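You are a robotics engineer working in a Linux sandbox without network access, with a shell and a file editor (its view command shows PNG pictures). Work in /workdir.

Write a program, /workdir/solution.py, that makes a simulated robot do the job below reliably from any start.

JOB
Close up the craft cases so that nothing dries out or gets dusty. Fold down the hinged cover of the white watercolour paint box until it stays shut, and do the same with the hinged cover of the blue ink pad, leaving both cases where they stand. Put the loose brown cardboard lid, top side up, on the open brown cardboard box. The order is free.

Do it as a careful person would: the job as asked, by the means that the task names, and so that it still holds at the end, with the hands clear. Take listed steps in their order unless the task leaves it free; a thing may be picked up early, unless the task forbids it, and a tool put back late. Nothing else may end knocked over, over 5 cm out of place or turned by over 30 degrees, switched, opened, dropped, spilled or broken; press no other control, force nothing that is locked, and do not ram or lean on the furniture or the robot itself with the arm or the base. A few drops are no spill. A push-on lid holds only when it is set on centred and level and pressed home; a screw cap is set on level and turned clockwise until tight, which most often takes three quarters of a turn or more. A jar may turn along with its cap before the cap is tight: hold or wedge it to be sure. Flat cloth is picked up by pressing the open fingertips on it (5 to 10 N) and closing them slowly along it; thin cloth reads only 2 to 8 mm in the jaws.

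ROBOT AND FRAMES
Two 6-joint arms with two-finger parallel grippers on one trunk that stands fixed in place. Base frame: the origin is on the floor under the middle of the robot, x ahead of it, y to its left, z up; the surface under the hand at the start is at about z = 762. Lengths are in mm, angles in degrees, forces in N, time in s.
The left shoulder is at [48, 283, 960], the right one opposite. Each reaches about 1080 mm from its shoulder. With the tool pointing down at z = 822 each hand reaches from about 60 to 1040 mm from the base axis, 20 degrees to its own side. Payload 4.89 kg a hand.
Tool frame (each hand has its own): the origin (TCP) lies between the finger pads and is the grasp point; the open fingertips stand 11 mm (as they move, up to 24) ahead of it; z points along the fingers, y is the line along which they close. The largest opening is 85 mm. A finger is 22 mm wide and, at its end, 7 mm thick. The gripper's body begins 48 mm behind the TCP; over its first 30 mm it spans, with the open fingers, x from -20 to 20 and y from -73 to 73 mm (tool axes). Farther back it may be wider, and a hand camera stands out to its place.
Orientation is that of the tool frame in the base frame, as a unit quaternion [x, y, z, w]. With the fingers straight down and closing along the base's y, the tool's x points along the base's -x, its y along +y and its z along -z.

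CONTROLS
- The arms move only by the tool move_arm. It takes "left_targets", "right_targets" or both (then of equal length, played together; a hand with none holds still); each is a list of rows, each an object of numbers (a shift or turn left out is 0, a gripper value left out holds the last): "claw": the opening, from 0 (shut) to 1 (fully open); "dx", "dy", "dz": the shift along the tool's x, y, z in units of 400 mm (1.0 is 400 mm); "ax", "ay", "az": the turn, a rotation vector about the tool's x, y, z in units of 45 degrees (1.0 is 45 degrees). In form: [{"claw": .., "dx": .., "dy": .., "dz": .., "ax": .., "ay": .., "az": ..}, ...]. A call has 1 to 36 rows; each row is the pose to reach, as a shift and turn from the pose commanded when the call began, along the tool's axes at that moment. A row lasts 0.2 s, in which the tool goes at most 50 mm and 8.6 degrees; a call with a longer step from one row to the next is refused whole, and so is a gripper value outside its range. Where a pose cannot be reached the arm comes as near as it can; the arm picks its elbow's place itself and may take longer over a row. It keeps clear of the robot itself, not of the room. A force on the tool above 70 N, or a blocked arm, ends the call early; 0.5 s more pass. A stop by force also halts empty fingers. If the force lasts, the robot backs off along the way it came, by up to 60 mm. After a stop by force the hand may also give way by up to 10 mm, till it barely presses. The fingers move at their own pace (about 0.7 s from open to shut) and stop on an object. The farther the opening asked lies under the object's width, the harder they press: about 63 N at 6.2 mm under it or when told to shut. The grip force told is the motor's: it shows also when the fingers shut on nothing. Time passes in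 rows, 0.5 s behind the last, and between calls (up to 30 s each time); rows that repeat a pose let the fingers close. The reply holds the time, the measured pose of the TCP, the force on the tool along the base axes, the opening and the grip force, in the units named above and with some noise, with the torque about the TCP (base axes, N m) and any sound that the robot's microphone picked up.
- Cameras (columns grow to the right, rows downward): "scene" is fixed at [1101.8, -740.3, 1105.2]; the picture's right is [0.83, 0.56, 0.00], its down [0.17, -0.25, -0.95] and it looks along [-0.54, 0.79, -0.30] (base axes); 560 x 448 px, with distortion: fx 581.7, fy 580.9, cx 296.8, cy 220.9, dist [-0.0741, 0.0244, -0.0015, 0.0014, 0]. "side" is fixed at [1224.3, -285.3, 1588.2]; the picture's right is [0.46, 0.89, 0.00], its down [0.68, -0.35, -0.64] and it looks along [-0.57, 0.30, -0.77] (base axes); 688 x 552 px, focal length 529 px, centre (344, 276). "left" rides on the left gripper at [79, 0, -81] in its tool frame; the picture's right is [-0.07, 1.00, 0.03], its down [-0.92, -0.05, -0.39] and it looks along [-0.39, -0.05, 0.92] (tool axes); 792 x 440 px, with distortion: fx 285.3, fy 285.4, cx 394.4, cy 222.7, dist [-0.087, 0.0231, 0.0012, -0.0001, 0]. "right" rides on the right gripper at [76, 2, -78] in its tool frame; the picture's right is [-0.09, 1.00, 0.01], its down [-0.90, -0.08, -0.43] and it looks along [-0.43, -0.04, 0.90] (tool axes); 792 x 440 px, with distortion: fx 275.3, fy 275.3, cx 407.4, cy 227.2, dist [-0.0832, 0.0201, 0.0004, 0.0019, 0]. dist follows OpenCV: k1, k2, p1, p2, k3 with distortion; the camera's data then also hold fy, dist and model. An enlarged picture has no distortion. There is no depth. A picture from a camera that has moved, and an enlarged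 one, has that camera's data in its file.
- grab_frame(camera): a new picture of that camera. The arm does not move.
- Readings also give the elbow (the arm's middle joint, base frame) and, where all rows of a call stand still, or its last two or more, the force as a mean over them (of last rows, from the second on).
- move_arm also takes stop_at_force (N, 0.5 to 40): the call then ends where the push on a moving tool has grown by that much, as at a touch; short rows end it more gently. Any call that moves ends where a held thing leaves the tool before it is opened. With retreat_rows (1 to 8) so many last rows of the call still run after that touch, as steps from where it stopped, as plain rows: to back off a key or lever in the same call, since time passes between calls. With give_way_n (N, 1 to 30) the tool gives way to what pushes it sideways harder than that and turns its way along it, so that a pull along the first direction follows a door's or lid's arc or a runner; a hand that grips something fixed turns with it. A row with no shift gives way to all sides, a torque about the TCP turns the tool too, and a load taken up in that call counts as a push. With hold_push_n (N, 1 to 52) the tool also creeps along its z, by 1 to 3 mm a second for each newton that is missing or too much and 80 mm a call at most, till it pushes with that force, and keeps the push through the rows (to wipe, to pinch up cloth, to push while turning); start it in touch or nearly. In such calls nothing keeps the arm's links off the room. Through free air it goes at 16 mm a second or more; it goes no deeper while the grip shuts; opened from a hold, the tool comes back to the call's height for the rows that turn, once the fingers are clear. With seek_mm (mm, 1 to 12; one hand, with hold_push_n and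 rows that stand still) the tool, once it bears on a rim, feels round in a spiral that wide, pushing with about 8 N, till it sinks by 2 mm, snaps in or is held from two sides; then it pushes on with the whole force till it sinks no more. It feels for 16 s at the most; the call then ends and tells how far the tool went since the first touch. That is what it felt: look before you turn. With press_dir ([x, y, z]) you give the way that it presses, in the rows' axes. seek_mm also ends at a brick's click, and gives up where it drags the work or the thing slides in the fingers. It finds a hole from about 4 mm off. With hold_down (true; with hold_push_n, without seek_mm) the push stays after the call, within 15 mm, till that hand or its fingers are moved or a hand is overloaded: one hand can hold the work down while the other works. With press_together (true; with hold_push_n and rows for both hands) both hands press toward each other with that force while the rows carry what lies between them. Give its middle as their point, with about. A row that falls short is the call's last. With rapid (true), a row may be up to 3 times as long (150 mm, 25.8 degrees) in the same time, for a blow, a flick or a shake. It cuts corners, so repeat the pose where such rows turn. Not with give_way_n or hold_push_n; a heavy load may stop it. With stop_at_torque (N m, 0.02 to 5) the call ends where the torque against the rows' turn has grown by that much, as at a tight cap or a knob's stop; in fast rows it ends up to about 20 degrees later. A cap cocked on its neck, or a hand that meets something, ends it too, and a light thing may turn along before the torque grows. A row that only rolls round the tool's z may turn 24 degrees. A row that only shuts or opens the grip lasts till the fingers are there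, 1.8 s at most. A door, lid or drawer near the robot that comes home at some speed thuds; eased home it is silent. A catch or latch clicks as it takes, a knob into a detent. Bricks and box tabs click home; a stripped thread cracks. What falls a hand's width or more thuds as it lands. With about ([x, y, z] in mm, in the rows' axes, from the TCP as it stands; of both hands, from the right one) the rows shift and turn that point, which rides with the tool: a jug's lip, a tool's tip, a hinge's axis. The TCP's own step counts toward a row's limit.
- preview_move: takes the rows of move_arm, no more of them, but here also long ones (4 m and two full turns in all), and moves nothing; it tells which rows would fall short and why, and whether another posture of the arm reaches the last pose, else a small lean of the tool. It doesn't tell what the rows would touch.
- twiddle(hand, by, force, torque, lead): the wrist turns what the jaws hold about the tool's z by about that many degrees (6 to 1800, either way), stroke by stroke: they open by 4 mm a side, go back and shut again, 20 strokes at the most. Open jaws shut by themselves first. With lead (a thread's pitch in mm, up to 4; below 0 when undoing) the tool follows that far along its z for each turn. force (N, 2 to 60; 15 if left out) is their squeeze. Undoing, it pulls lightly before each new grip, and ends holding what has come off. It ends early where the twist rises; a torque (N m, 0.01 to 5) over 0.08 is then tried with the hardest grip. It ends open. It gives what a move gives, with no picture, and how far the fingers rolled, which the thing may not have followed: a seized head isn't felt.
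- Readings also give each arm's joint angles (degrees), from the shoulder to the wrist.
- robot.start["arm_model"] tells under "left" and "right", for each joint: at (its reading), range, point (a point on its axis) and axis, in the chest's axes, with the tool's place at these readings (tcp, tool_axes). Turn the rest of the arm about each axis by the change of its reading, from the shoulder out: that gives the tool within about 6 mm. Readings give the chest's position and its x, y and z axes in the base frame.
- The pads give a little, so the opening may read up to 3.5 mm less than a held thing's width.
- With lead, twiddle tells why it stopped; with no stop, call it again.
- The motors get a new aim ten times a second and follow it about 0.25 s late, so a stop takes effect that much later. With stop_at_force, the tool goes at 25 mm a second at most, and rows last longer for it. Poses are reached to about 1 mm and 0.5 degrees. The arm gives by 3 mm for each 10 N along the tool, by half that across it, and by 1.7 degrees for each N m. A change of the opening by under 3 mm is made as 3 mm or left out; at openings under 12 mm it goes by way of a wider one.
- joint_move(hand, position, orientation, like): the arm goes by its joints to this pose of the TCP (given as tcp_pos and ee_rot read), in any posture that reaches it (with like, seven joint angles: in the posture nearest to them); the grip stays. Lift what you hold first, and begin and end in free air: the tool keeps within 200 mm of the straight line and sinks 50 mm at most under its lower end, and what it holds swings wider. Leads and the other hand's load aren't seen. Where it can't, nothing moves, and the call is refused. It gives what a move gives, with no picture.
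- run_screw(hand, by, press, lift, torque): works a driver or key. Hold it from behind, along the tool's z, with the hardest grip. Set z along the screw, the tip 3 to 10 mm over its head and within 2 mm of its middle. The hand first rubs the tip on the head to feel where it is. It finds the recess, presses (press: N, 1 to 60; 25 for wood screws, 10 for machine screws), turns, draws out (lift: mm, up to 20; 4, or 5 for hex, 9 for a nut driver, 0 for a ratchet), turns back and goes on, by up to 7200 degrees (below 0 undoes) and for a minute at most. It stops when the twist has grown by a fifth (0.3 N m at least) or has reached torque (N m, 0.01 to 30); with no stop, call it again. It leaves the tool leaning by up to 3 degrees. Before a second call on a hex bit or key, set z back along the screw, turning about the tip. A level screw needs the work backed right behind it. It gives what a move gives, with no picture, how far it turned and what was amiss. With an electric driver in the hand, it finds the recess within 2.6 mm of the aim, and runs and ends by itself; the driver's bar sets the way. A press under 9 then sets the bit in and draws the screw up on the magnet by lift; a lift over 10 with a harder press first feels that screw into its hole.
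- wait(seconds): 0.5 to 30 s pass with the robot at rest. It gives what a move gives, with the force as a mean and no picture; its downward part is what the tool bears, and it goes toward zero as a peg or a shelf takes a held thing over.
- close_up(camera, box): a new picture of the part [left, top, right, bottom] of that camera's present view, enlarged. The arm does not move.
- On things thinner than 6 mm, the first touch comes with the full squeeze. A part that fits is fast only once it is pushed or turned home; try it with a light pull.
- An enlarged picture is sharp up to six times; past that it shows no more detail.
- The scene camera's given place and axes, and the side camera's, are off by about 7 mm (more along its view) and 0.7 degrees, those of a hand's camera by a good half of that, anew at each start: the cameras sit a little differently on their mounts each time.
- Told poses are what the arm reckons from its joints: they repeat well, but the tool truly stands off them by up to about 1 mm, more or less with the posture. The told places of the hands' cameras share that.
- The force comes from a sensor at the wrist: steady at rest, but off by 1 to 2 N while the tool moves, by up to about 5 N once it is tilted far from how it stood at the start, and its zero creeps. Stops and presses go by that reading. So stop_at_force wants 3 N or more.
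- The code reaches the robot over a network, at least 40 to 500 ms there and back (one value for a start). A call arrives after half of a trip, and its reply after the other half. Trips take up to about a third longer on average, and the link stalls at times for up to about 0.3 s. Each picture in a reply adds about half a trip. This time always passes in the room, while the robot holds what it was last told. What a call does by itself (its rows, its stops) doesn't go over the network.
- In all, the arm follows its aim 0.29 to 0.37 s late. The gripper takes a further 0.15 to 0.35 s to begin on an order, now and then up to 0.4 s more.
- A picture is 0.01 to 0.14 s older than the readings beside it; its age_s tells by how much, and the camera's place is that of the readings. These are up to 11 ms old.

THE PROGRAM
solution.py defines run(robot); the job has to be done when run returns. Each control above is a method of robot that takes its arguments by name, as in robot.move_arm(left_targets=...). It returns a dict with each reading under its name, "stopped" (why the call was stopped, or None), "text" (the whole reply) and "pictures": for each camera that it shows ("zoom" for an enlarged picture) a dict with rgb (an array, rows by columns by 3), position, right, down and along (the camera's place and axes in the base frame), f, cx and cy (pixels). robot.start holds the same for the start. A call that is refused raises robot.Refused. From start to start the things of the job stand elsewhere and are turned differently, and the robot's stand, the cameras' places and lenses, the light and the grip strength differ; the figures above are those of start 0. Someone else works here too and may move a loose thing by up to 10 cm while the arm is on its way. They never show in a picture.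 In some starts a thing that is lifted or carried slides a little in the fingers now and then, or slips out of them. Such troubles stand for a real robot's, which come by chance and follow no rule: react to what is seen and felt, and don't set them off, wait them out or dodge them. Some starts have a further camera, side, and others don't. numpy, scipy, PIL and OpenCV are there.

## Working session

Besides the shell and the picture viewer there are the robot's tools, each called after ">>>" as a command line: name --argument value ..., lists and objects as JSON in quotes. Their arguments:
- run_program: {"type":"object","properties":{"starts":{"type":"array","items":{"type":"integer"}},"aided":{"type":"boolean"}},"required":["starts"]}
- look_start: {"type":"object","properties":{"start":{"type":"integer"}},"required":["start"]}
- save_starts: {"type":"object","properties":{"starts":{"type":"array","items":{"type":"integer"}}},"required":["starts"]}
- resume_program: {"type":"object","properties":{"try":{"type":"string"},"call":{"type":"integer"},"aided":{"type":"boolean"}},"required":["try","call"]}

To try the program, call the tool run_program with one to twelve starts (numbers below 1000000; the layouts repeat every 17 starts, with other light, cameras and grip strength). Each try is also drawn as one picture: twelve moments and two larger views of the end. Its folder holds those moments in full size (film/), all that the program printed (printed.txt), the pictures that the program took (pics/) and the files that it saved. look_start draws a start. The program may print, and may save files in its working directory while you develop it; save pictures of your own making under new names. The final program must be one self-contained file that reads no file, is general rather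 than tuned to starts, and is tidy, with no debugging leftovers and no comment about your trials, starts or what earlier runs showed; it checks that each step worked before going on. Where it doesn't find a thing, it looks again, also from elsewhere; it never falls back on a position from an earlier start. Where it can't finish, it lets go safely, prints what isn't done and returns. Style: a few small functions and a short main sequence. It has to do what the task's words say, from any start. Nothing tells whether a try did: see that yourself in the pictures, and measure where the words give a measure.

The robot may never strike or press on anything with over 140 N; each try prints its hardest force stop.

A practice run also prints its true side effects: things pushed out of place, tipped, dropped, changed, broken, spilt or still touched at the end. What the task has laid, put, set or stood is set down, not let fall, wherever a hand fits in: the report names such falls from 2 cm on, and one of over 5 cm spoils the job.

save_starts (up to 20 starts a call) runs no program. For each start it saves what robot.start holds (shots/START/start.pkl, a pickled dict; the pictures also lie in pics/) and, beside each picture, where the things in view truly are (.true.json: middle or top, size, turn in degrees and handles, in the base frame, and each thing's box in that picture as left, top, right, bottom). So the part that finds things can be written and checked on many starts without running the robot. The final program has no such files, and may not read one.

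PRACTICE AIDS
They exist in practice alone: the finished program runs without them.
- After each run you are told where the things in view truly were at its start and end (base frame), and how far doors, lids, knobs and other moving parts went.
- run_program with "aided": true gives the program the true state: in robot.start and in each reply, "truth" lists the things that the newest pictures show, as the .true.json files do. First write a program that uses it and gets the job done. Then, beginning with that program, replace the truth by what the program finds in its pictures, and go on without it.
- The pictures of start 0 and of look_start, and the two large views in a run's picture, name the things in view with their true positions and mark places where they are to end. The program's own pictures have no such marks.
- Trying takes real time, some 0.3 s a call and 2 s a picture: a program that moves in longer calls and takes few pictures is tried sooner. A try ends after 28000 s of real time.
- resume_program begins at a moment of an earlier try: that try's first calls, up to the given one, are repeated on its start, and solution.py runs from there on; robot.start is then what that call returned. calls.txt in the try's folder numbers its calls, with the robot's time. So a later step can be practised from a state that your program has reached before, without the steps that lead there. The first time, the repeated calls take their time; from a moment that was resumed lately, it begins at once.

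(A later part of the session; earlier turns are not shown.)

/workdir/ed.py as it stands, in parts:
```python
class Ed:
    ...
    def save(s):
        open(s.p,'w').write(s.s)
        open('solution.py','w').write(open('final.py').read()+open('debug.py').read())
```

View /workdir/runs/046_start5106/film.png

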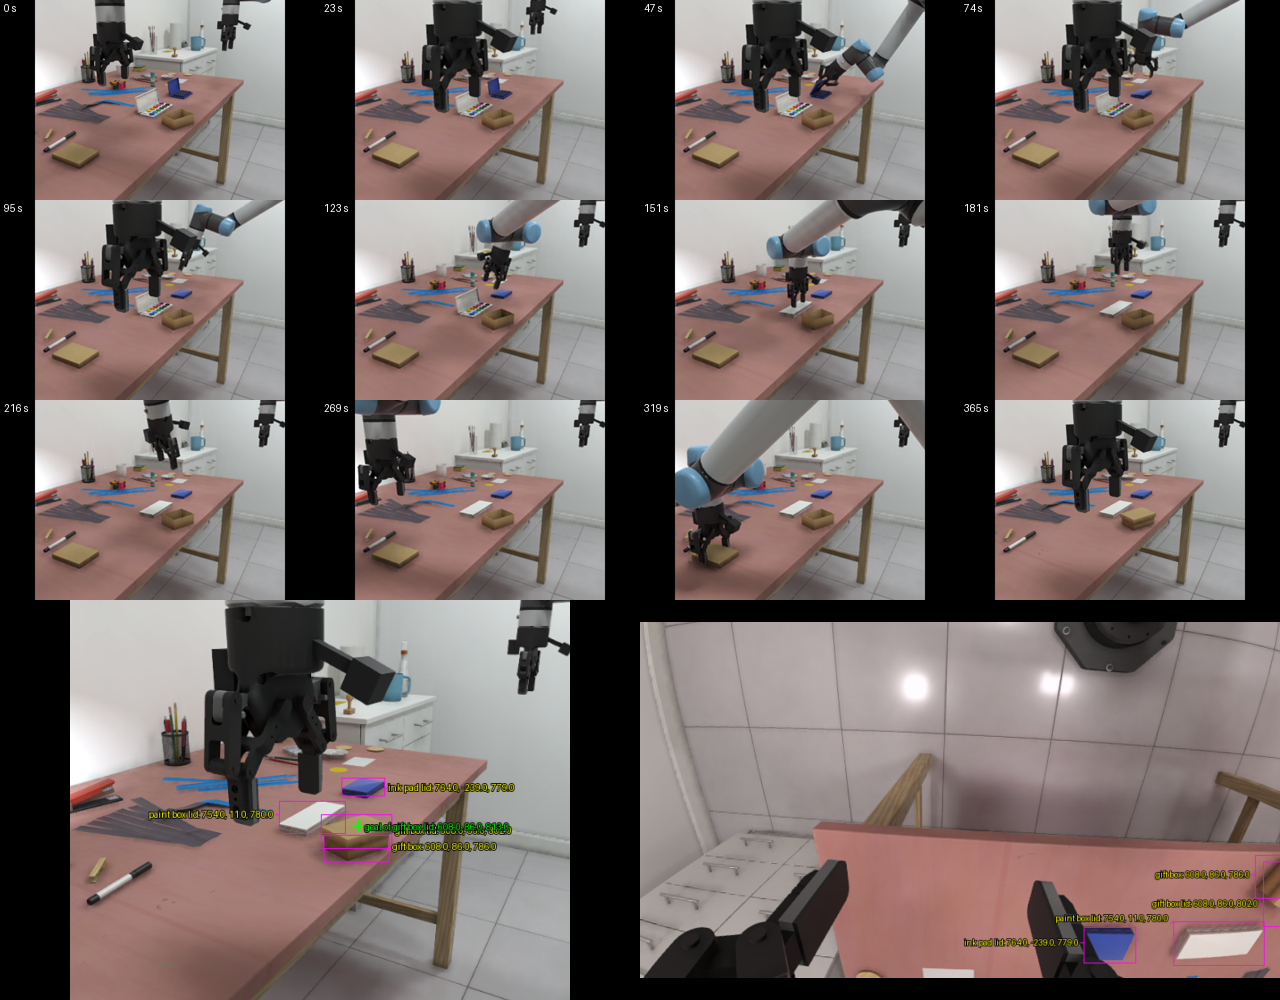

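>>> run_program --starts '[5109,5110,5111,5112,5113,5114,5115,5116]'

```text
start 5109: the program ran to its end; ended at 313 s after 137 calls; force stops 0; side effects: none; picture: runs/047_start5109/film.png
truly, at the start (base frame, mm): gift box lid middle [733.0, 422.0, 768.0], turned 2.0 degrees; gift box middle [804.0, 106.0, 780.0], turned -16.0 degrees; ink pad lid middle [775.0, -387.0, 803.0], turned to 100.2 degrees (shut 0.0, open 180.0); paint box lid middle [792.0, -138.0, 800.0], turned to 100.5 degrees (shut 0.0, open 180.0); ink pad middle [729.0, -383.0, 767.0], turned -94.0 degrees; paint box middle [748.0, -134.0, 766.0], turned -94.0 degrees; pen cap middle [900.0, 210.0, 766.0], turned -176.0 degrees; felt pen middle [896.0, 264.0, 766.0], turned -176.0 degrees; paper circle middle [870.0, -545.0, 760.0], its own corners [[852.0, -524.0, 760.0], [849.0, -562.0, 760.0], [887.0, -565.0, 760.0], [890.0, -527.0, 760.0]], 100% lying open
truly, at the end (base frame, mm): gift box lid middle [805.0, 106.0, 796.0], turned -15.0 degrees; gift box middle [805.0, 106.0, 780.0], turned -16.0 degrees; ink pad lid middle [730.0, -384.0, 773.0], turned to -0.0 degrees (shut 0.0, open 180.0); paint box lid middle [750.0, -133.0, 773.0], turned to -0.0 degrees (shut 0.0, open 180.0); ink pad middle [732.0, -384.0, 767.0], turned -95.0 degrees
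truly, parts that move: ink pad lid turns from 0 (shut) to 180 (open) degrees: 100.2 at the start, -0 to 102.3 on the way, -0 at the end; paint box lid turns from 0 (shut) to 180 (open) degrees: 100.5 at the start, -0 to 101.2 on the way, -0 at the end; glue stick knob turns from 0 (shut) to 360 (open) degrees: -0 at the start, -0 to -0 on the way, -0 at the end; lamp head turns from -20 (shut) to 70 (open) degrees: 27.6 at the start, 27.6 to 27.6 on the way, 27.6 at the end; lamp switch turns from -12 (shut) to 12 (open) degrees: 12 at the start, 12 to 12 on the way, 12 at the end; peg's sprung half turns from 0 (shut) to 14 (open) degrees: -0 at the start, -0 to -0 on the way, -0 at the end; peg's sprung half turns from 0 (shut) to 14 (open) degrees: -0 at the start, -0 to -0 on the way, -0 at the end; peg's sprung half turns from 0 (shut) to 14 (open) degrees: -0 at the start, -0 to -0 on the way, -0 at the end

start 5110: the program ran to its end; ended at 442 s after 197 calls; force stops 0; side effects: none; picture: runs/047_start5110/film.png
truly, at the start (base frame, mm): gift box lid middle [721.0, 344.0, 774.0], turned -67.0 degrees; gift box middle [735.0, 178.0, 786.0], turned -104.0 degrees; ink pad lid middle [793.0, -358.0, 809.0], turned to 100.2 degrees (shut 0.0, open 180.0); paint box lid middle [812.0, -108.0, 804.0], turned to 100.2 degrees (shut 0.0, open 180.0); ink pad middle [747.0, -353.0, 773.0], turned -96.0 degrees; paint box middle [772.0, -104.0, 771.0], turned -96.0 degrees; pen cap middle [932.0, 237.0, 772.0], turned -177.0 degrees; paper circle middle [884.0, -517.0, 766.0], its own corners [[867.0, -497.0, 766.0], [863.0, -534.0, 766.0], [901.0, -538.0, 766.0], [905.0, -500.0, 766.0]], 100% lying open; felt pen middle [928.0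, 291.0, 772.0], turned -177.0 degrees; glue cap middle [956.0, -444.0, 840.0], turned -96.0 degrees; glue stick middle [956.0, -444.0, 809.0], turned -96.0 degrees; paper slip middle [862.0, -636.0, 766.0], its own corners [[826.0, -582.0, 766.0], [823.0, -687.0, 766.0], [897.0, -689.0, 766.0], [900.0, -585.0, 766.0]], 100% lying open; glue stick knob middle [956.0, -444.0, 772.0], turned to -0.0 degrees (shut 0.0, open 360.0)
truly, at the end (base frame, mm): gift box lid middle [734.0, 178.0, 802.0], turned -103.0 degrees; gift box middle [735.0, 178.0, 786.0], turned -104.0 degrees; ink pad lid middle [747.0, -353.0, 780.0], turned to -0.0 degrees (shut 0.0, open 180.0); paint box lid middle [772.0, -104.0, 779.0], turned to -0.0 degrees (shut 0.0, open 180.0); ink pad middle [749.0, -353.0, 773.0], turned -96.0 degrees
truly, parts that move: ink pad lid turns from 0 (shut) to 180 (open) degrees: 100.2 at the start, -0 to 101.5 on the way, -0 at the end; paint box lid turns from 0 (shut) to 180 (open) degrees: 100.2 at the start, -0 to 102.1 on the way, -0 at the end; glue stick knob turns from 0 (shut) to 360 (open) degrees: -0 at the start, -0 to -0 on the way, -0 at the end; lamp switch turns from -12 (shut) to 12 (open) degrees: 12 at the start, 12 to 12 on the way, 12 at the end; peg's sprung half turns from 0 (shut) to 14 (open) degrees: -0 at the start, -0 to -0 on the way, -0 at the end; peg's sprung half turns from 0 (shut) to 14 (open) degrees: -0 at the start, -0 to -0 on the way, -0 at the end; peg's sprung half turns from 0 (shut) to 14 (open) degrees: -0 at the start, -0 to -0 on the way, -0 at the end
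Looking again: the cardboard lid is not where it was expected.
Looking again: the cardboard box is not where it was expected.

start 5111: the program ran to its end; ended at 335 s after 159 calls; force stops 0; side effects: none; picture: runs/047_start5111/film.png
truly, at the start (base frame, mm): gift box lid middle [690.0, 427.0, 773.0], turned 103.0 degrees; gift box middle [677.0, 197.0, 785.0], turned 57.0 degrees; ink pad lid middle [895.0, -242.0, 808.0], turned to 100.2 degrees (shut 0.0, open 180.0); paint box lid middle [865.0, 7.0, 805.0], turned to 100.5 degrees (shut 0.0, open 180.0); paint box middle [821.0, 2.0, 770.0], turned -84.0 degrees; ink pad middle [848.0, -247.0, 772.0], turned -84.0 degrees; pen cap middle [906.0, 369.0, 771.0], turned -165.0 degrees
truly, at the end (base frame, mm): gift box lid middle [677.0, 197.0, 801.0], turned 57.0 degrees; gift box middle [677.0, 197.0, 785.0], turned 57.0 degrees; ink pad lid middle [848.0, -246.0, 778.0], turned to -0.0 degrees (shut 0.0, open 180.0); paint box lid middle [822.0, 1.0, 778.0], turned to -0.0 degrees (shut 0.0, open 180.0)
truly, parts that move: ink pad lid turns from 0 (shut) to 180 (open) degrees: 100.2 at the start, -0 to 101.4 on the way, -0 at the end; paint box lid turns from 0 (shut) to 180 (open) degrees: 100.5 at the start, -0 to 102 on the way, -0 at the end; lamp head turns from -20 (shut) to 70 (open) degrees: 27.6 at the start, 27.6 to 27.6 on the way, 27.6 at the end; glue stick knob turns from 0 (shut) to 360 (open) degrees: -0 at the start, -0 to -0 on the way, -0 at the end; peg's sprung half turns from 0 (shut) to 14 (open) degrees: -0 at the start, -0 to -0 on the way, -0 at the end; peg's sprung half turns from 0 (shut) to 14 (open) degrees: -0 at the start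, -0 to -0 on the way, -0 at the end; lamp switch turns from -12 (shut) to 12 (open) degrees: 12 at the start, 12 to 12 on the way, 12 at the end; peg's sprung half turns from 0 (shut) to 14 (open) degrees: -0 at the start, -0 to -0 on the way, -0 at the end
Looking again: the cardboard lid is not where it was expected.

start 5112: the program ran to its end; ended at 345 s after 140 calls; force stops 0; side effects: none; picture: runs/047_start5112/film.png
truly, at the start (base frame, mm): gift box lid middle [699.0, 158.0, 764.0], turned 152.0 degrees; gift box middle [612.0, -79.0, 776.0], turned 27.0 degrees; ink pad lid middle [773.0, -371.0, 799.0], turned to 100.2 degrees (shut 0.0, open 180.0); paint box lid middle [780.0, -121.0, 795.0], turned to 100.3 degrees (shut 0.0, open 180.0); ink pad middle [727.0, -369.0, 763.0], turned -93.0 degrees; paper circle middle [873.0, -525.0, 756.0], its own corners [[855.0, -506.0, 756.0], [853.0, -544.0, 756.0], [891.0, -545.0, 756.0], [893.0, -507.0, 756.0]], 100% lying open; paper slip middle [858.0, -645.0, 756.0], its own corners [[819.0, -593.0, 756.0], [822.0, -698.0, 756.0], [896.0, -696.0, 756.0], [893.0, -591.0, 756.0]], 100% lying open; glue cap middle [941.0, -448.0, 830.0], turned -93.0 degrees; paint box middle [738.0, -119.0, 762.0], turned -93.0 degrees; glue stick middle [941.0, -448.0, 799.0], turned -93.0 degrees; pen cap middle [878.0, 230.0, 762.0], turned -174.0 degrees; glue stick knob middle [941.0, -448.0, 762.0], turned to -0.0 degrees (shut 0.0, open 360.0); felt pen middle [872.0, 284.0, 762.0], turned -174.0 degrees
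truly, at the end (base frame, mm): gift box lid middle [614.0, -78.0, 792.0], turned -153.0 degrees; gift box middle [614.0, -78.0, 776.0], turned 27.0 degrees; ink pad lid middle [727.0, -369.0, 770.0], turned to -0.0 degrees (shut 0.0, open 180.0); paint box lid middle [738.0, -117.0, 769.0], turned to -0.0 degrees (shut 0.0, open 180.0); ink pad middle [728.0, -369.0, 763.0], turned -93.0 degrees
truly, parts that move: ink pad lid turns from 0 (shut) to 180 (open) degrees: 100.2 at the start, -0 to 101.6 on the way, -0 at the end; paint box lid turns from 0 (shut) to 180 (open) degrees: 100.3 at the start, -0 to 102 on the way, -0 at the end; glue stick knob turns from 0 (shut) to 360 (open) degrees: -0 at the start, -0 to -0 on the way, -0 at the end; lamp head turns from -20 (shut) to 70 (open) degrees: 27.6 at the start, 27.6 to 27.6 on the way, 27.6 at the end; peg's sprung half turns from 0 (shut) to 14 (open) degrees: -0 at the start, -0 to -0 on the way, -0 at the end

start 5113: the program ran to its end; ended at 318 s after 137 calls; force stops 0; side effects: none; picture: runs/047_start5113/film.png
truly, at the start (base frame, mm): gift box lid middle [748.0, 541.0, 761.0], turned -47.0 degrees; gift box middle [750.0, 304.0, 773.0], turned 52.0 degrees; ink pad lid middle [853.0, -276.0, 796.0], turned to 100.2 degrees (shut 0.0, open 180.0); paint box lid middle [844.0, -26.0, 792.0], turned to 100.2 degrees (shut 0.0, open 180.0); ink pad middle [806.0, -276.0, 760.0], turned -89.0 degrees; paint box middle [803.0, -26.0, 759.0], turned -89.0 degrees; pen cap middle [923.0, 331.0, 759.0], turned -170.0 degrees; felt pen middle [913.0, 384.0, 760.0], turned -170.0 degrees
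truly, at the end (base frame, mm): gift box lid middle [752.0, 304.0, 789.0], turned 51.0 degrees; gift box middle [751.0, 304.0, 773.0], turned 51.0 degrees; ink pad lid middle [808.0, -277.0, 767.0], turned to -0.0 degrees (shut 0.0, open 180.0); paint box lid middle [805.0, -25.0, 766.0], turned to -0.0 degrees (shut 0.0, open 180.0)
truly, parts that move: ink pad lid turns from 0 (shut) to 180 (open) degrees: 100.2 at the start, -0 to 101.9 on the way, -0 at the end; paint box lid turns from 0 (shut) to 180 (open) degrees: 100.2 at the start, -0 to 103 on the way, -0 at the end; lamp head turns from -20 (shut) to 70 (open) degrees: 27.6 at the start, 27.6 to 27.6 on the way, 27.6 at the end; glue stick knob turns from 0 (shut) to 360 (open) degrees: -0 at the start, -0 to -0 on the way, -0 at the end; lamp switch turns from -12 (shut) to 12 (open) degrees: 12 at the start, 12 to 12 on the way, 12 at the end; peg's sprung half turns from 0 (shut) to 14 (open) degrees: -0 at the start, -0 to -0 on the way, -0 at the end; peg's sprung half turns from 0 (shut) to 14 (open) degrees: -0 at the start, -0 to -0 on the way, -0 at the end; peg's sprung half turns from 0 (shut) to 14 (open) degrees: -0 at the start, -0 to -0 on the way, -0 at the end

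start 5114: the program ran to its end; ended at 296 s after 137 calls; force stops 0; side effects: none; picture: runs/047_start5114/film.png
truly, at the start (base frame, mm): gift box lid middle [640.0, 603.0, 763.0], turned -117.0 degrees; gift box middle [551.0, 238.0, 775.0], turned -166.0 degrees; ink pad lid middle [794.0, -195.0, 798.0], turned to 100.2 degrees (shut 0.0, open 180.0); paint box lid middle [770.0, 54.0, 793.0], turned to 100.2 degrees (shut 0.0, open 180.0); ink pad middle [748.0, -198.0, 762.0], turned -86.0 degrees; paint box middle [729.0, 51.0, 760.0], turned -86.0 degrees; glue cap middle [970.0, -252.0, 829.0], turned -86.0 degrees
truly, at the end (base frame, mm): gift box lid middle [553.0, 238.0, 791.0], turned -166.0 degrees; gift box middle [553.0, 238.0, 775.0], turned -166.0 degrees; ink pad lid middle [748.0, -198.0, 768.0], turned to -0.0 degrees (shut 0.0, open 180.0); paint box lid middle [730.0, 50.0, 768.0], turned to -0.0 degrees (shut 0.0, open 180.0); felt pen middle [814.0, 467.0, 761.0], turned -167.0 degrees
truly, parts that move: ink pad lid turns from 0 (shut) to 180 (open) degrees: 100.2 at the start, -0 to 101.5 on the way, -0 at the end; paint box lid turns from 0 (shut) to 180 (open) degrees: 100.2 at the start, 0 to 101.4 on the way, -0 at the end; lamp head turns from -20 (shut) to 70 (open) degrees: 27.6 at the start, 27.6 to 27.6 on the way, 27.6 at the end; peg's sprung half turns from 0 (shut) to 14 (open) degrees: -0 at the start, -0 to -0 on the way, -0 at the end; lamp switch turns from -12 (shut) to 12 (open) degrees: 12 at the start, 12 to 12 on the way, 12 at the end; glue stick knob turns from 0 (shut) to 360 (open) degrees: -0 at the start, -0 to -0 on the way, -0 at the end; peg's sprung half turns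 from 0 (shut) to 14 (open) degrees: -0 at the start, -0 to -0 on the way, -0 at the end; peg's sprung half turns from 0 (shut) to 14 (open) degrees: -0 at the start, -0 to -0 on the way, -0 at the end

start 5115: the program ran to its end; ended at 302 s after 141 calls; force stops 0; side effects: none; picture: runs/047_start5115/film.png
truly, at the start (base frame, mm): gift box lid middle [793.0, 414.0, 777.0], turned 85.0 degrees; gift box middle [665.0, 72.0, 789.0], turned -62.0 degrees; ink pad lid middle [791.0, -345.0, 812.0], turned to 100.2 degrees (shut 0.0, open 180.0); paint box lid middle [800.0, -95.0, 808.0], turned to 100.3 degrees (shut 0.0, open 180.0); ink pad middle [745.0, -342.0, 776.0], turned -93.0 degrees; paper circle middle [890.0, -500.0, 769.0], its own corners [[872.0, -480.0, 769.0], [870.0, -518.0, 769.0], [908.0, -520.0, 769.0], [910.0, -482.0, 769.0]], 100% lying open; glue cap middle [959.0, -424.0, 843.0], turned -93.0 degrees; glue stick middle [959.0, -424.0, 812.0], turned -93.0 degrees; paper slip middle [873.0, -619.0, 769.0], its own corners [[836.0, -568.0, 769.0], [837.0, -673.0, 769.0], [911.0, -671.0, 769.0], [910.0, -566.0, 769.0]], 100% lying open; glue stick knob middle [959.0, -424.0, 775.0], turned to -0.0 degrees (shut 0.0, open 360.0); paint box middle [757.0, -93.0, 774.0], turned -93.0 degrees; mixing dish middle [962.0, -607.0, 780.0], turned -90.0 degrees
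truly, at the end (base frame, mm): gift box lid middle [665.0, 72.0, 805.0], turned -62.0 degrees; gift box middle [665.0, 72.0, 789.0], turned -62.0 degrees; ink pad lid middle [746.0, -344.0, 782.0], turned to -0.0 degrees (shut 0.0, open 180.0); paint box lid middle [758.0, -93.0, 782.0], turned to -0.0 degrees (shut 0.0, open 180.0); ink pad middle [748.0, -345.0, 776.0], turned -93.0 degrees
truly, parts that move: ink pad lid turns from 0 (shut) to 180 (open) degrees: 100.2 at the start, -0 to 100.9 on the way, -0 at the end; paint box lid turns from 0 (shut) to 180 (open) degrees: 100.3 at the start, -0 to 100.9 on the way, -0 at the end; glue stick knob turns from 0 (shut) to 360 (open) degrees: -0 at the start, -0 to -0 on the way, -0 at the end; peg's sprung half turns from 0 (shut) to 14 (open) degrees: -0 at the start, -0 to -0 on the way, -0 at the end; lamp switch turns from -12 (shut) to 12 (open) degrees: 12 at the start, 12 to 12 on the way, 12 at the end; peg's sprung half turns from 0 (shut) to 14 (open) degrees: -0 at the start, -0 to -0 on the way, -0 at the end; peg's sprung half turns from 0 (shut) to 14 (open) degrees: -0 at the start, -0 to -0 on the way, -0 at the end

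start 5116: the program ran to its end; ended at 304 s after 140 calls; force stops 0; side effects: none; picture: runs/047_start5116/film.png
truly, at the start (base frame, mm): gift box lid middle [768.0, 294.0, 774.0], turned -52.0 degrees; gift box middle [715.0, 80.0, 786.0], turned 137.0 degrees; ink pad lid middle [739.0, -370.0, 809.0], turned to 100.2 degrees (shut 0.0, open 180.0); paint box lid middle [763.0, -122.0, 809.0], turned to 101.4 degrees (shut 0.0, open 180.0); ink pad middle [693.0, -366.0, 773.0], turned -95.0 degrees; glue cap middle [904.0, -456.0, 840.0], turned -95.0 degrees; paper circle middle [832.0, -529.0, 767.0], its own corners [[814.0, -509.0, 767.0], [811.0, -547.0, 767.0], [849.0, -550.0, 767.0], [852.0, -512.0, 767.0]], 100% lying open; glue stick middle [904.0, -456.0, 809.0], turned -95.0 degrees; paint box middle [716.0, -117.0, 772.0], turned -95.0 degrees; glue stick knob middle [904.0, -456.0, 772.0], turned to -0.0 degrees (shut 0.0, open 360.0); paper slip middle [811.0, -648.0, 767.0], its own corners [[775.0, -595.0, 767.0], [773.0, -700.0, 767.0], [847.0, -701.0, 767.0], [849.0, -596.0, 767.0]], 100% lying open; pen cap middle [872.0, 225.0, 772.0], turned -176.0 degrees
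truly, at the end (base frame, mm): gift box lid middle [715.0, 80.0, 802.0], turned -42.0 degrees; gift box middle [715.0, 80.0, 786.0], turned 138.0 degrees; ink pad lid middle [695.0, -366.0, 780.0], turned to -0.0 degrees (shut 0.0, open 180.0); paint box lid middle [717.0, -118.0, 781.0], turned to -0.0 degrees (shut 0.0, open 180.0); ink pad middle [697.0, -366.0, 773.0], turned -95.0 degrees
truly, parts that move: ink pad lid turns from 0 (shut) to 180 (open) degrees: 100.2 at the start, -0 to 101 on the way, -0 at the end; paint box lid turns from 0 (shut) to 180 (open) degrees: 101.4 at the start, -0 to 102.2 on the way, -0 at the end; glue stick knob turns from 0 (shut) to 360 (open) degrees: -0 at the start, -0 to -0 on the way, -0 at the end; lamp head turns from -20 (shut) to 70 (open) degrees: 27.6 at the start, 27.6 to 27.6 on the way, 27.6 at the end; peg's sprung half turns from 0 (shut) to 14 (open) degrees: -0 at the start, -0 to -0 on the way, -0 at the end; lamp switch turns from -12 (shut) to 12 (open) degrees: 12 at the start, 12 to 12 on the way, 12 at the end; peg's sprung half turns from 0 (shut) to 14 (open) degrees: -0 at the start, -0 to -0 on the way, -0 at the end; peg's sprung half turns from 0 (shut) to 14 (open) degrees: -0 at the start, -0 to -0 on the way, -0 at the end
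```

```bash
cd /workdir && cat runs/046_start5103/printed.txt; sed -n 85,175p runs/046_start5103/calls.txt | tr '\n' ';'; ls runs/046_start5103/pics | tail -30 | tr '\n' ' '
```

```text
85 201.2 s move_arm;86 201.3 s grab_frame;87 210.0 s move_arm;88 211.4 s move_arm;89 215.2 s move_arm;90 218.6 s move_arm;91 218.7 s grab_frame;92 222.8 s move_arm;93 223.0 s grab_frame;94 226.9 s move_arm;95 227.0 s grab_frame;96 232.8 s move_arm;97 233.0 s grab_frame;98 237.1 s move_arm;99 237.2 s grab_frame;100 240.9 s move_arm;101 241.2 s grab_frame;102 248.6 s move_arm;103 248.8 s grab_frame;104 252.2 s move_arm;105 252.4 s grab_frame;106 254.5 s move_arm;107 254.6 s grab_frame;108 256.4 s move_arm;109 258.1 s move_arm;110 259.7 s move_arm;111 261.4 s move_arm;112 263.1 s move_arm;113 264.8 s move_arm;114 266.4 s move_arm;115 268.1 s move_arm;116 269.8 s move_arm;117 271.4 s move_arm;118 273.1 s move_arm;119 274.7 s move_arm;120 276.5 s move_arm;121 279.9 s move_arm;122 280.1 s grab_frame;123 282.9 s move_arm;124 284.5 s move_arm;125 287.1 s move_arm;126 289.3 s move_arm;127 290.7 s move_arm;128 292.6 s move_arm;129 294.0 s move_arm;130 295.6 s move_arm;131 295.7 s grab_frame;132 300.0 s move_arm;133 300.1 s grab_frame;134 303.7 s move_arm;135 303.9 s grab_frame;136 312.3 s move_arm;137 312.4 s grab_frame;138 315.7 s move_arm;139 315.9 s grab_frame;140 317.9 s move_arm;141 318.1 s grab_frame;142 319.9 s move_arm;143 321.5 s move_arm;144 323.3 s move_arm;145 324.9 s move_arm;146 326.6 s move_arm;147 328.2 s move_arm;148 329.9 s move_arm;149 331.6 s move_arm;150 333.2 s move_arm;151 334.9 s move_arm;152 336.5 s move_arm;153 338.2 s move_arm;154 339.6 s move_arm;155 340.8 s move_arm;156 340.9 s grab_frame;157 343.8 s move_arm;158 345.5 s move_arm;159 348.1 s move_arm;160 350.3 s move_arm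;161 351.6 s move_arm;162 353.4 s move_arm;163 354.8 s move_arm;164 356.4 s move_arm;165 356.6 s grab_frame;166 360.7 s move_arm;167 360.8 s grab_frame;168 364.5 s move_arm;169 364.6 s grab_frame;170 369.7 s move_arm;171 371.3 s move_arm;172 374.9 s move_arm;129_left.json 129_left.png 131_left.json 131_left.png 134_left.json 134_left.png 136_left.json 136_left.png 152_left.json 152_left.png 162_left.json 162_left.png 165_left.json 165_left.png 167_left.json 167_left.png 169_left.json 169_left.png 171_left.json 171_left.png 174_left.json 174_left.png 190_left.json 190_left.png 200_left.json 200_left.png 202_left.json 202_left.png 204_left.json 204_left.png 
```

View /workdir/runs/046_start5103/film.png

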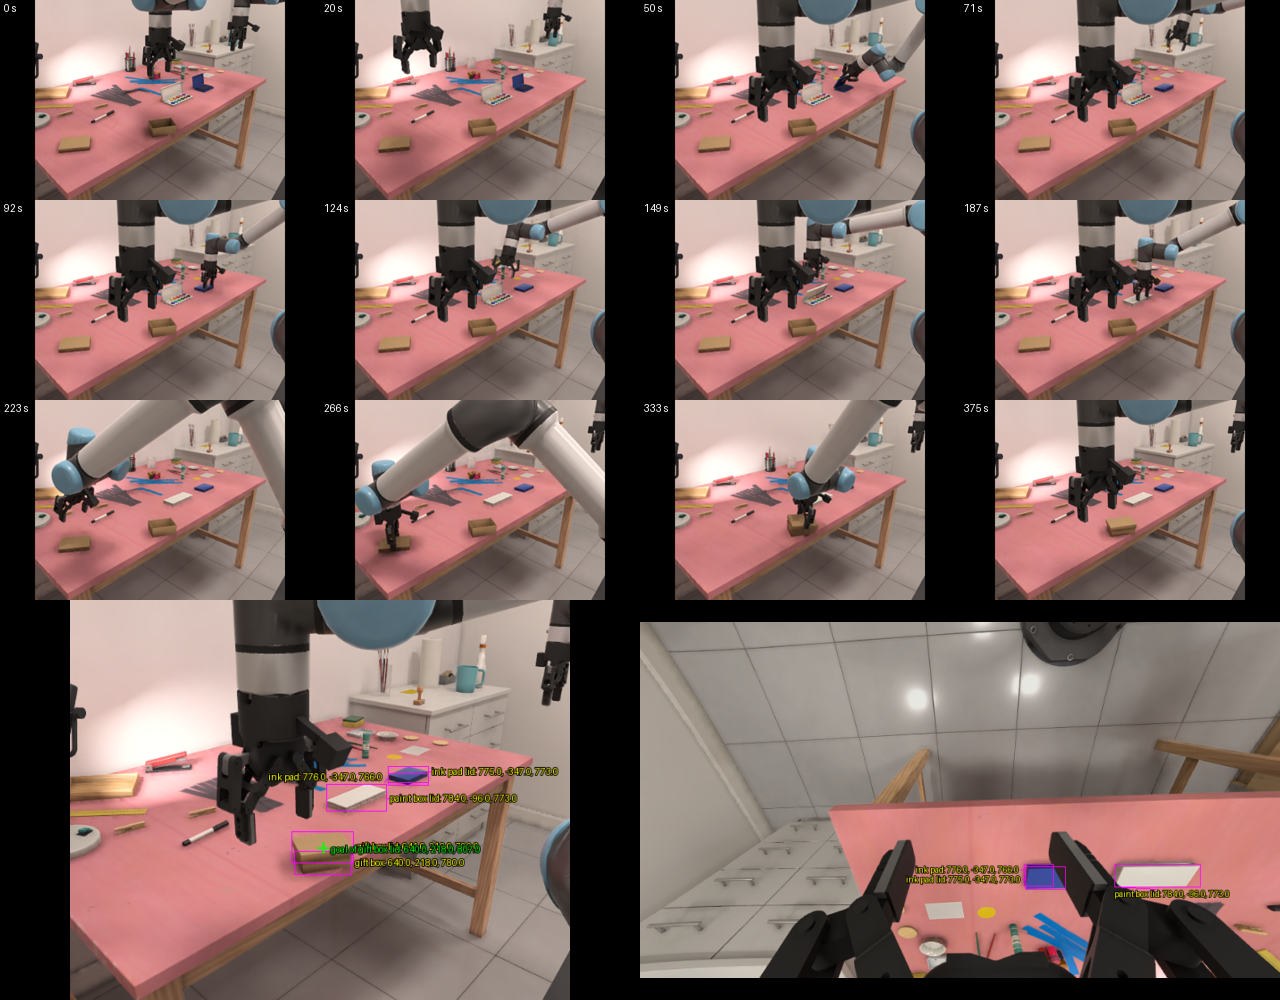

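View /workdir/runs/047_start5110/film.png

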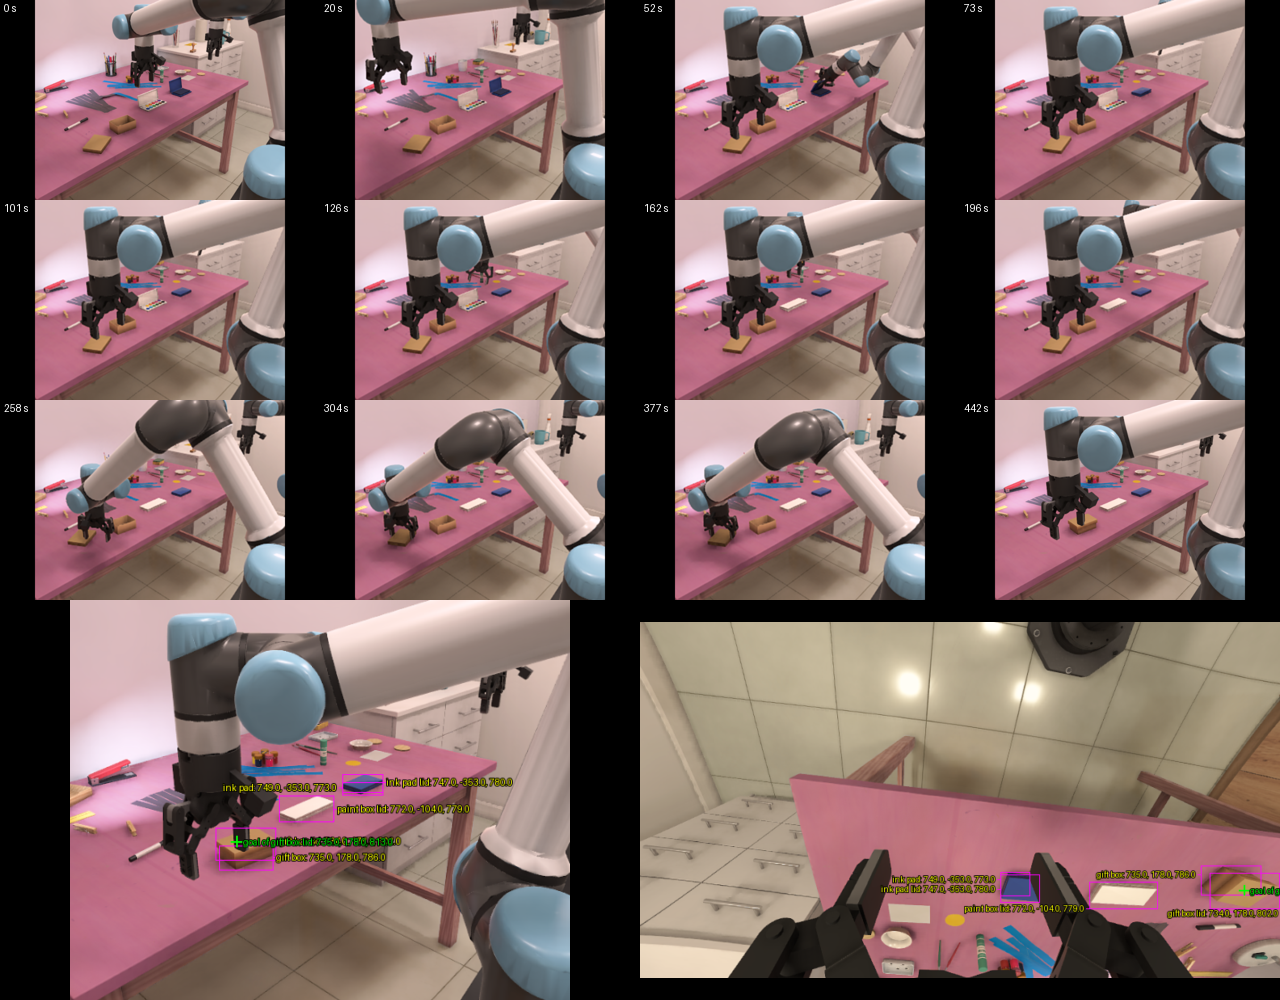

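View /workdir/runs/047_start5111/film.png

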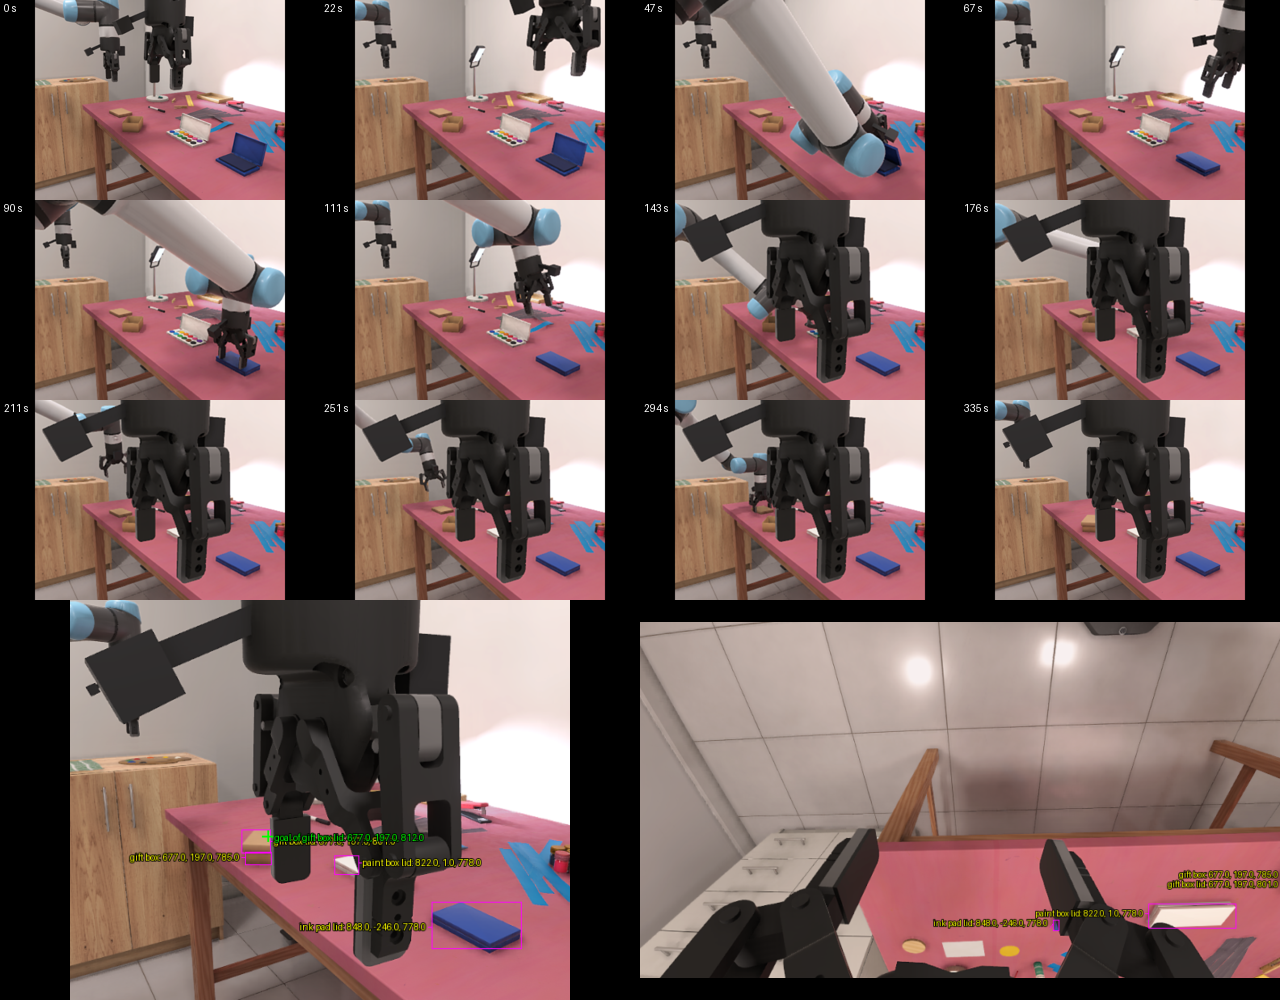

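```bash
cd /workdir && cmp solution.py runs/047_start5116/solution.py && cmp solution.py runs/046_start5100/solution.py && echo "same as tried"; grep -nE "open\(|pickle|truth|imwrite|debug|print\(" solution.py; sed -n 88,197p runs/047_start5110/calls.txt | tr '\n' ';'; ls runs/047_start5110/pics/*.png | tail -42 | xargs -n1 basename | tr '\n' ' '
```

```text
same as tried
558:            print(f'Looking again: {setback}.')
690:            print(f'Looking again: {setback}.')
704:            print(f'Not done: the {things[-1].name} is not closed ({reason}).')
88 223.6 s grab_frame;89 227.8 s move_arm;90 228.1 s grab_frame;91 232.1 s move_arm;92 232.3 s grab_frame;93 238.2 s move_arm;94 238.5 s grab_frame;95 242.6 s move_arm;96 242.8 s grab_frame;97 246.9 s move_arm;98 247.2 s grab_frame;99 254.0 s move_arm;100 254.3 s grab_frame;101 257.7 s move_arm;102 258.0 s grab_frame;103 259.2 s move_arm;104 261.1 s move_arm;105 262.5 s move_arm;106 264.8 s move_arm;107 265.1 s grab_frame;108 269.5 s move_arm;109 269.8 s grab_frame;110 273.8 s move_arm;111 274.1 s grab_frame;112 279.5 s move_arm;113 279.8 s grab_frame;114 284.0 s move_arm;115 284.2 s grab_frame;116 288.0 s move_arm;117 288.3 s grab_frame;118 292.8 s move_arm;119 293.1 s grab_frame;120 296.5 s move_arm;121 296.8 s grab_frame;122 299.0 s move_arm;123 299.2 s grab_frame;124 301.1 s move_arm;125 302.8 s move_arm;126 304.5 s move_arm;127 306.2 s move_arm;128 307.9 s move_arm;129 309.6 s move_arm;130 311.3 s move_arm;131 313.0 s move_arm;132 314.7 s move_arm;133 316.4 s move_arm;134 318.1 s move_arm;135 319.8 s move_arm;136 321.5 s move_arm;137 323.2 s move_arm;138 325.0 s move_arm;139 327.9 s move_arm;140 328.2 s grab_frame;141 330.3 s move_arm;142 333.2 s move_arm;143 336.5 s move_arm;144 337.9 s move_arm;145 339.8 s move_arm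;146 341.3 s move_arm;147 343.5 s move_arm;148 343.8 s grab_frame;149 348.0 s move_arm;150 348.3 s grab_frame;151 352.3 s move_arm;152 352.5 s grab_frame;153 358.0 s move_arm;154 358.3 s grab_frame;155 362.5 s move_arm;156 362.8 s grab_frame;157 366.6 s move_arm;158 366.8 s grab_frame;159 371.4 s move_arm;160 371.7 s grab_frame;161 375.1 s move_arm;162 375.4 s grab_frame;163 377.5 s move_arm;164 377.7 s grab_frame;165 379.6 s move_arm;166 381.3 s move_arm;167 383.0 s move_arm;168 384.7 s move_arm;169 386.4 s move_arm;170 388.1 s move_arm;171 389.8 s move_arm;172 391.4 s move_arm;173 393.1 s move_arm;174 394.8 s move_arm;175 396.5 s move_arm;176 398.4 s move_arm;177 400.1 s move_arm;178 401.8 s move_arm;179 403.7 s move_arm;180 406.6 s move_arm;181 406.8 s grab_frame;182 409.9 s move_arm;183 411.6 s move_arm;184 414.4 s move_arm;185 416.7 s move_arm;186 418.2 s move_arm;187 420.1 s move_arm;188 421.5 s move_arm;189 423.2 s move_arm;190 423.5 s grab_frame;191 427.5 s move_arm;192 427.7 s grab_frame;193 431.8 s move_arm;194 432.0 s grab_frame;195 437.2 s move_arm;196 438.7 s move_arm;197 441.9 s move_arm;065_right.png 067_right.png 070_right.png 073_right.png 087_right.png 089_right.png 092_right.png 094_right.png 102_right.png 105_right.png 107_right.png 113_left.png 116_left.png 118_left.png 120_left.png 123_left.png 125_left.png 127_left.png 130_left.png 135_left.png 137_left.png 140_left.png 142_left.png 144_left.png 146_left.png 149_left.png 151_left.png 153_left.png 172_left.png 181_left.png 183_left.png 185_left.png 188_left.png 190_left.png 192_left.png 194_left.png 196_left.png 199_left.png 217_left.png 227_left.png 229_left.png 231_left.png 
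```

```bash
cd /workdir && python - <<'EOF'
from PIL import Image
d='runs/047_start5110/pics/'
ims=[Image.open(d+n+'_left.png') for n in ('127','130','172','217')]
w,h=ims[0].size
o=Image.new('RGB',(2*w,2*h))
for i,m in enumerate(ims): o.paste(m,((i%2)*w,(i//2)*h))
o.save('/tmp/alarms_5110.png')
EOF
```

```text
(no output)
```

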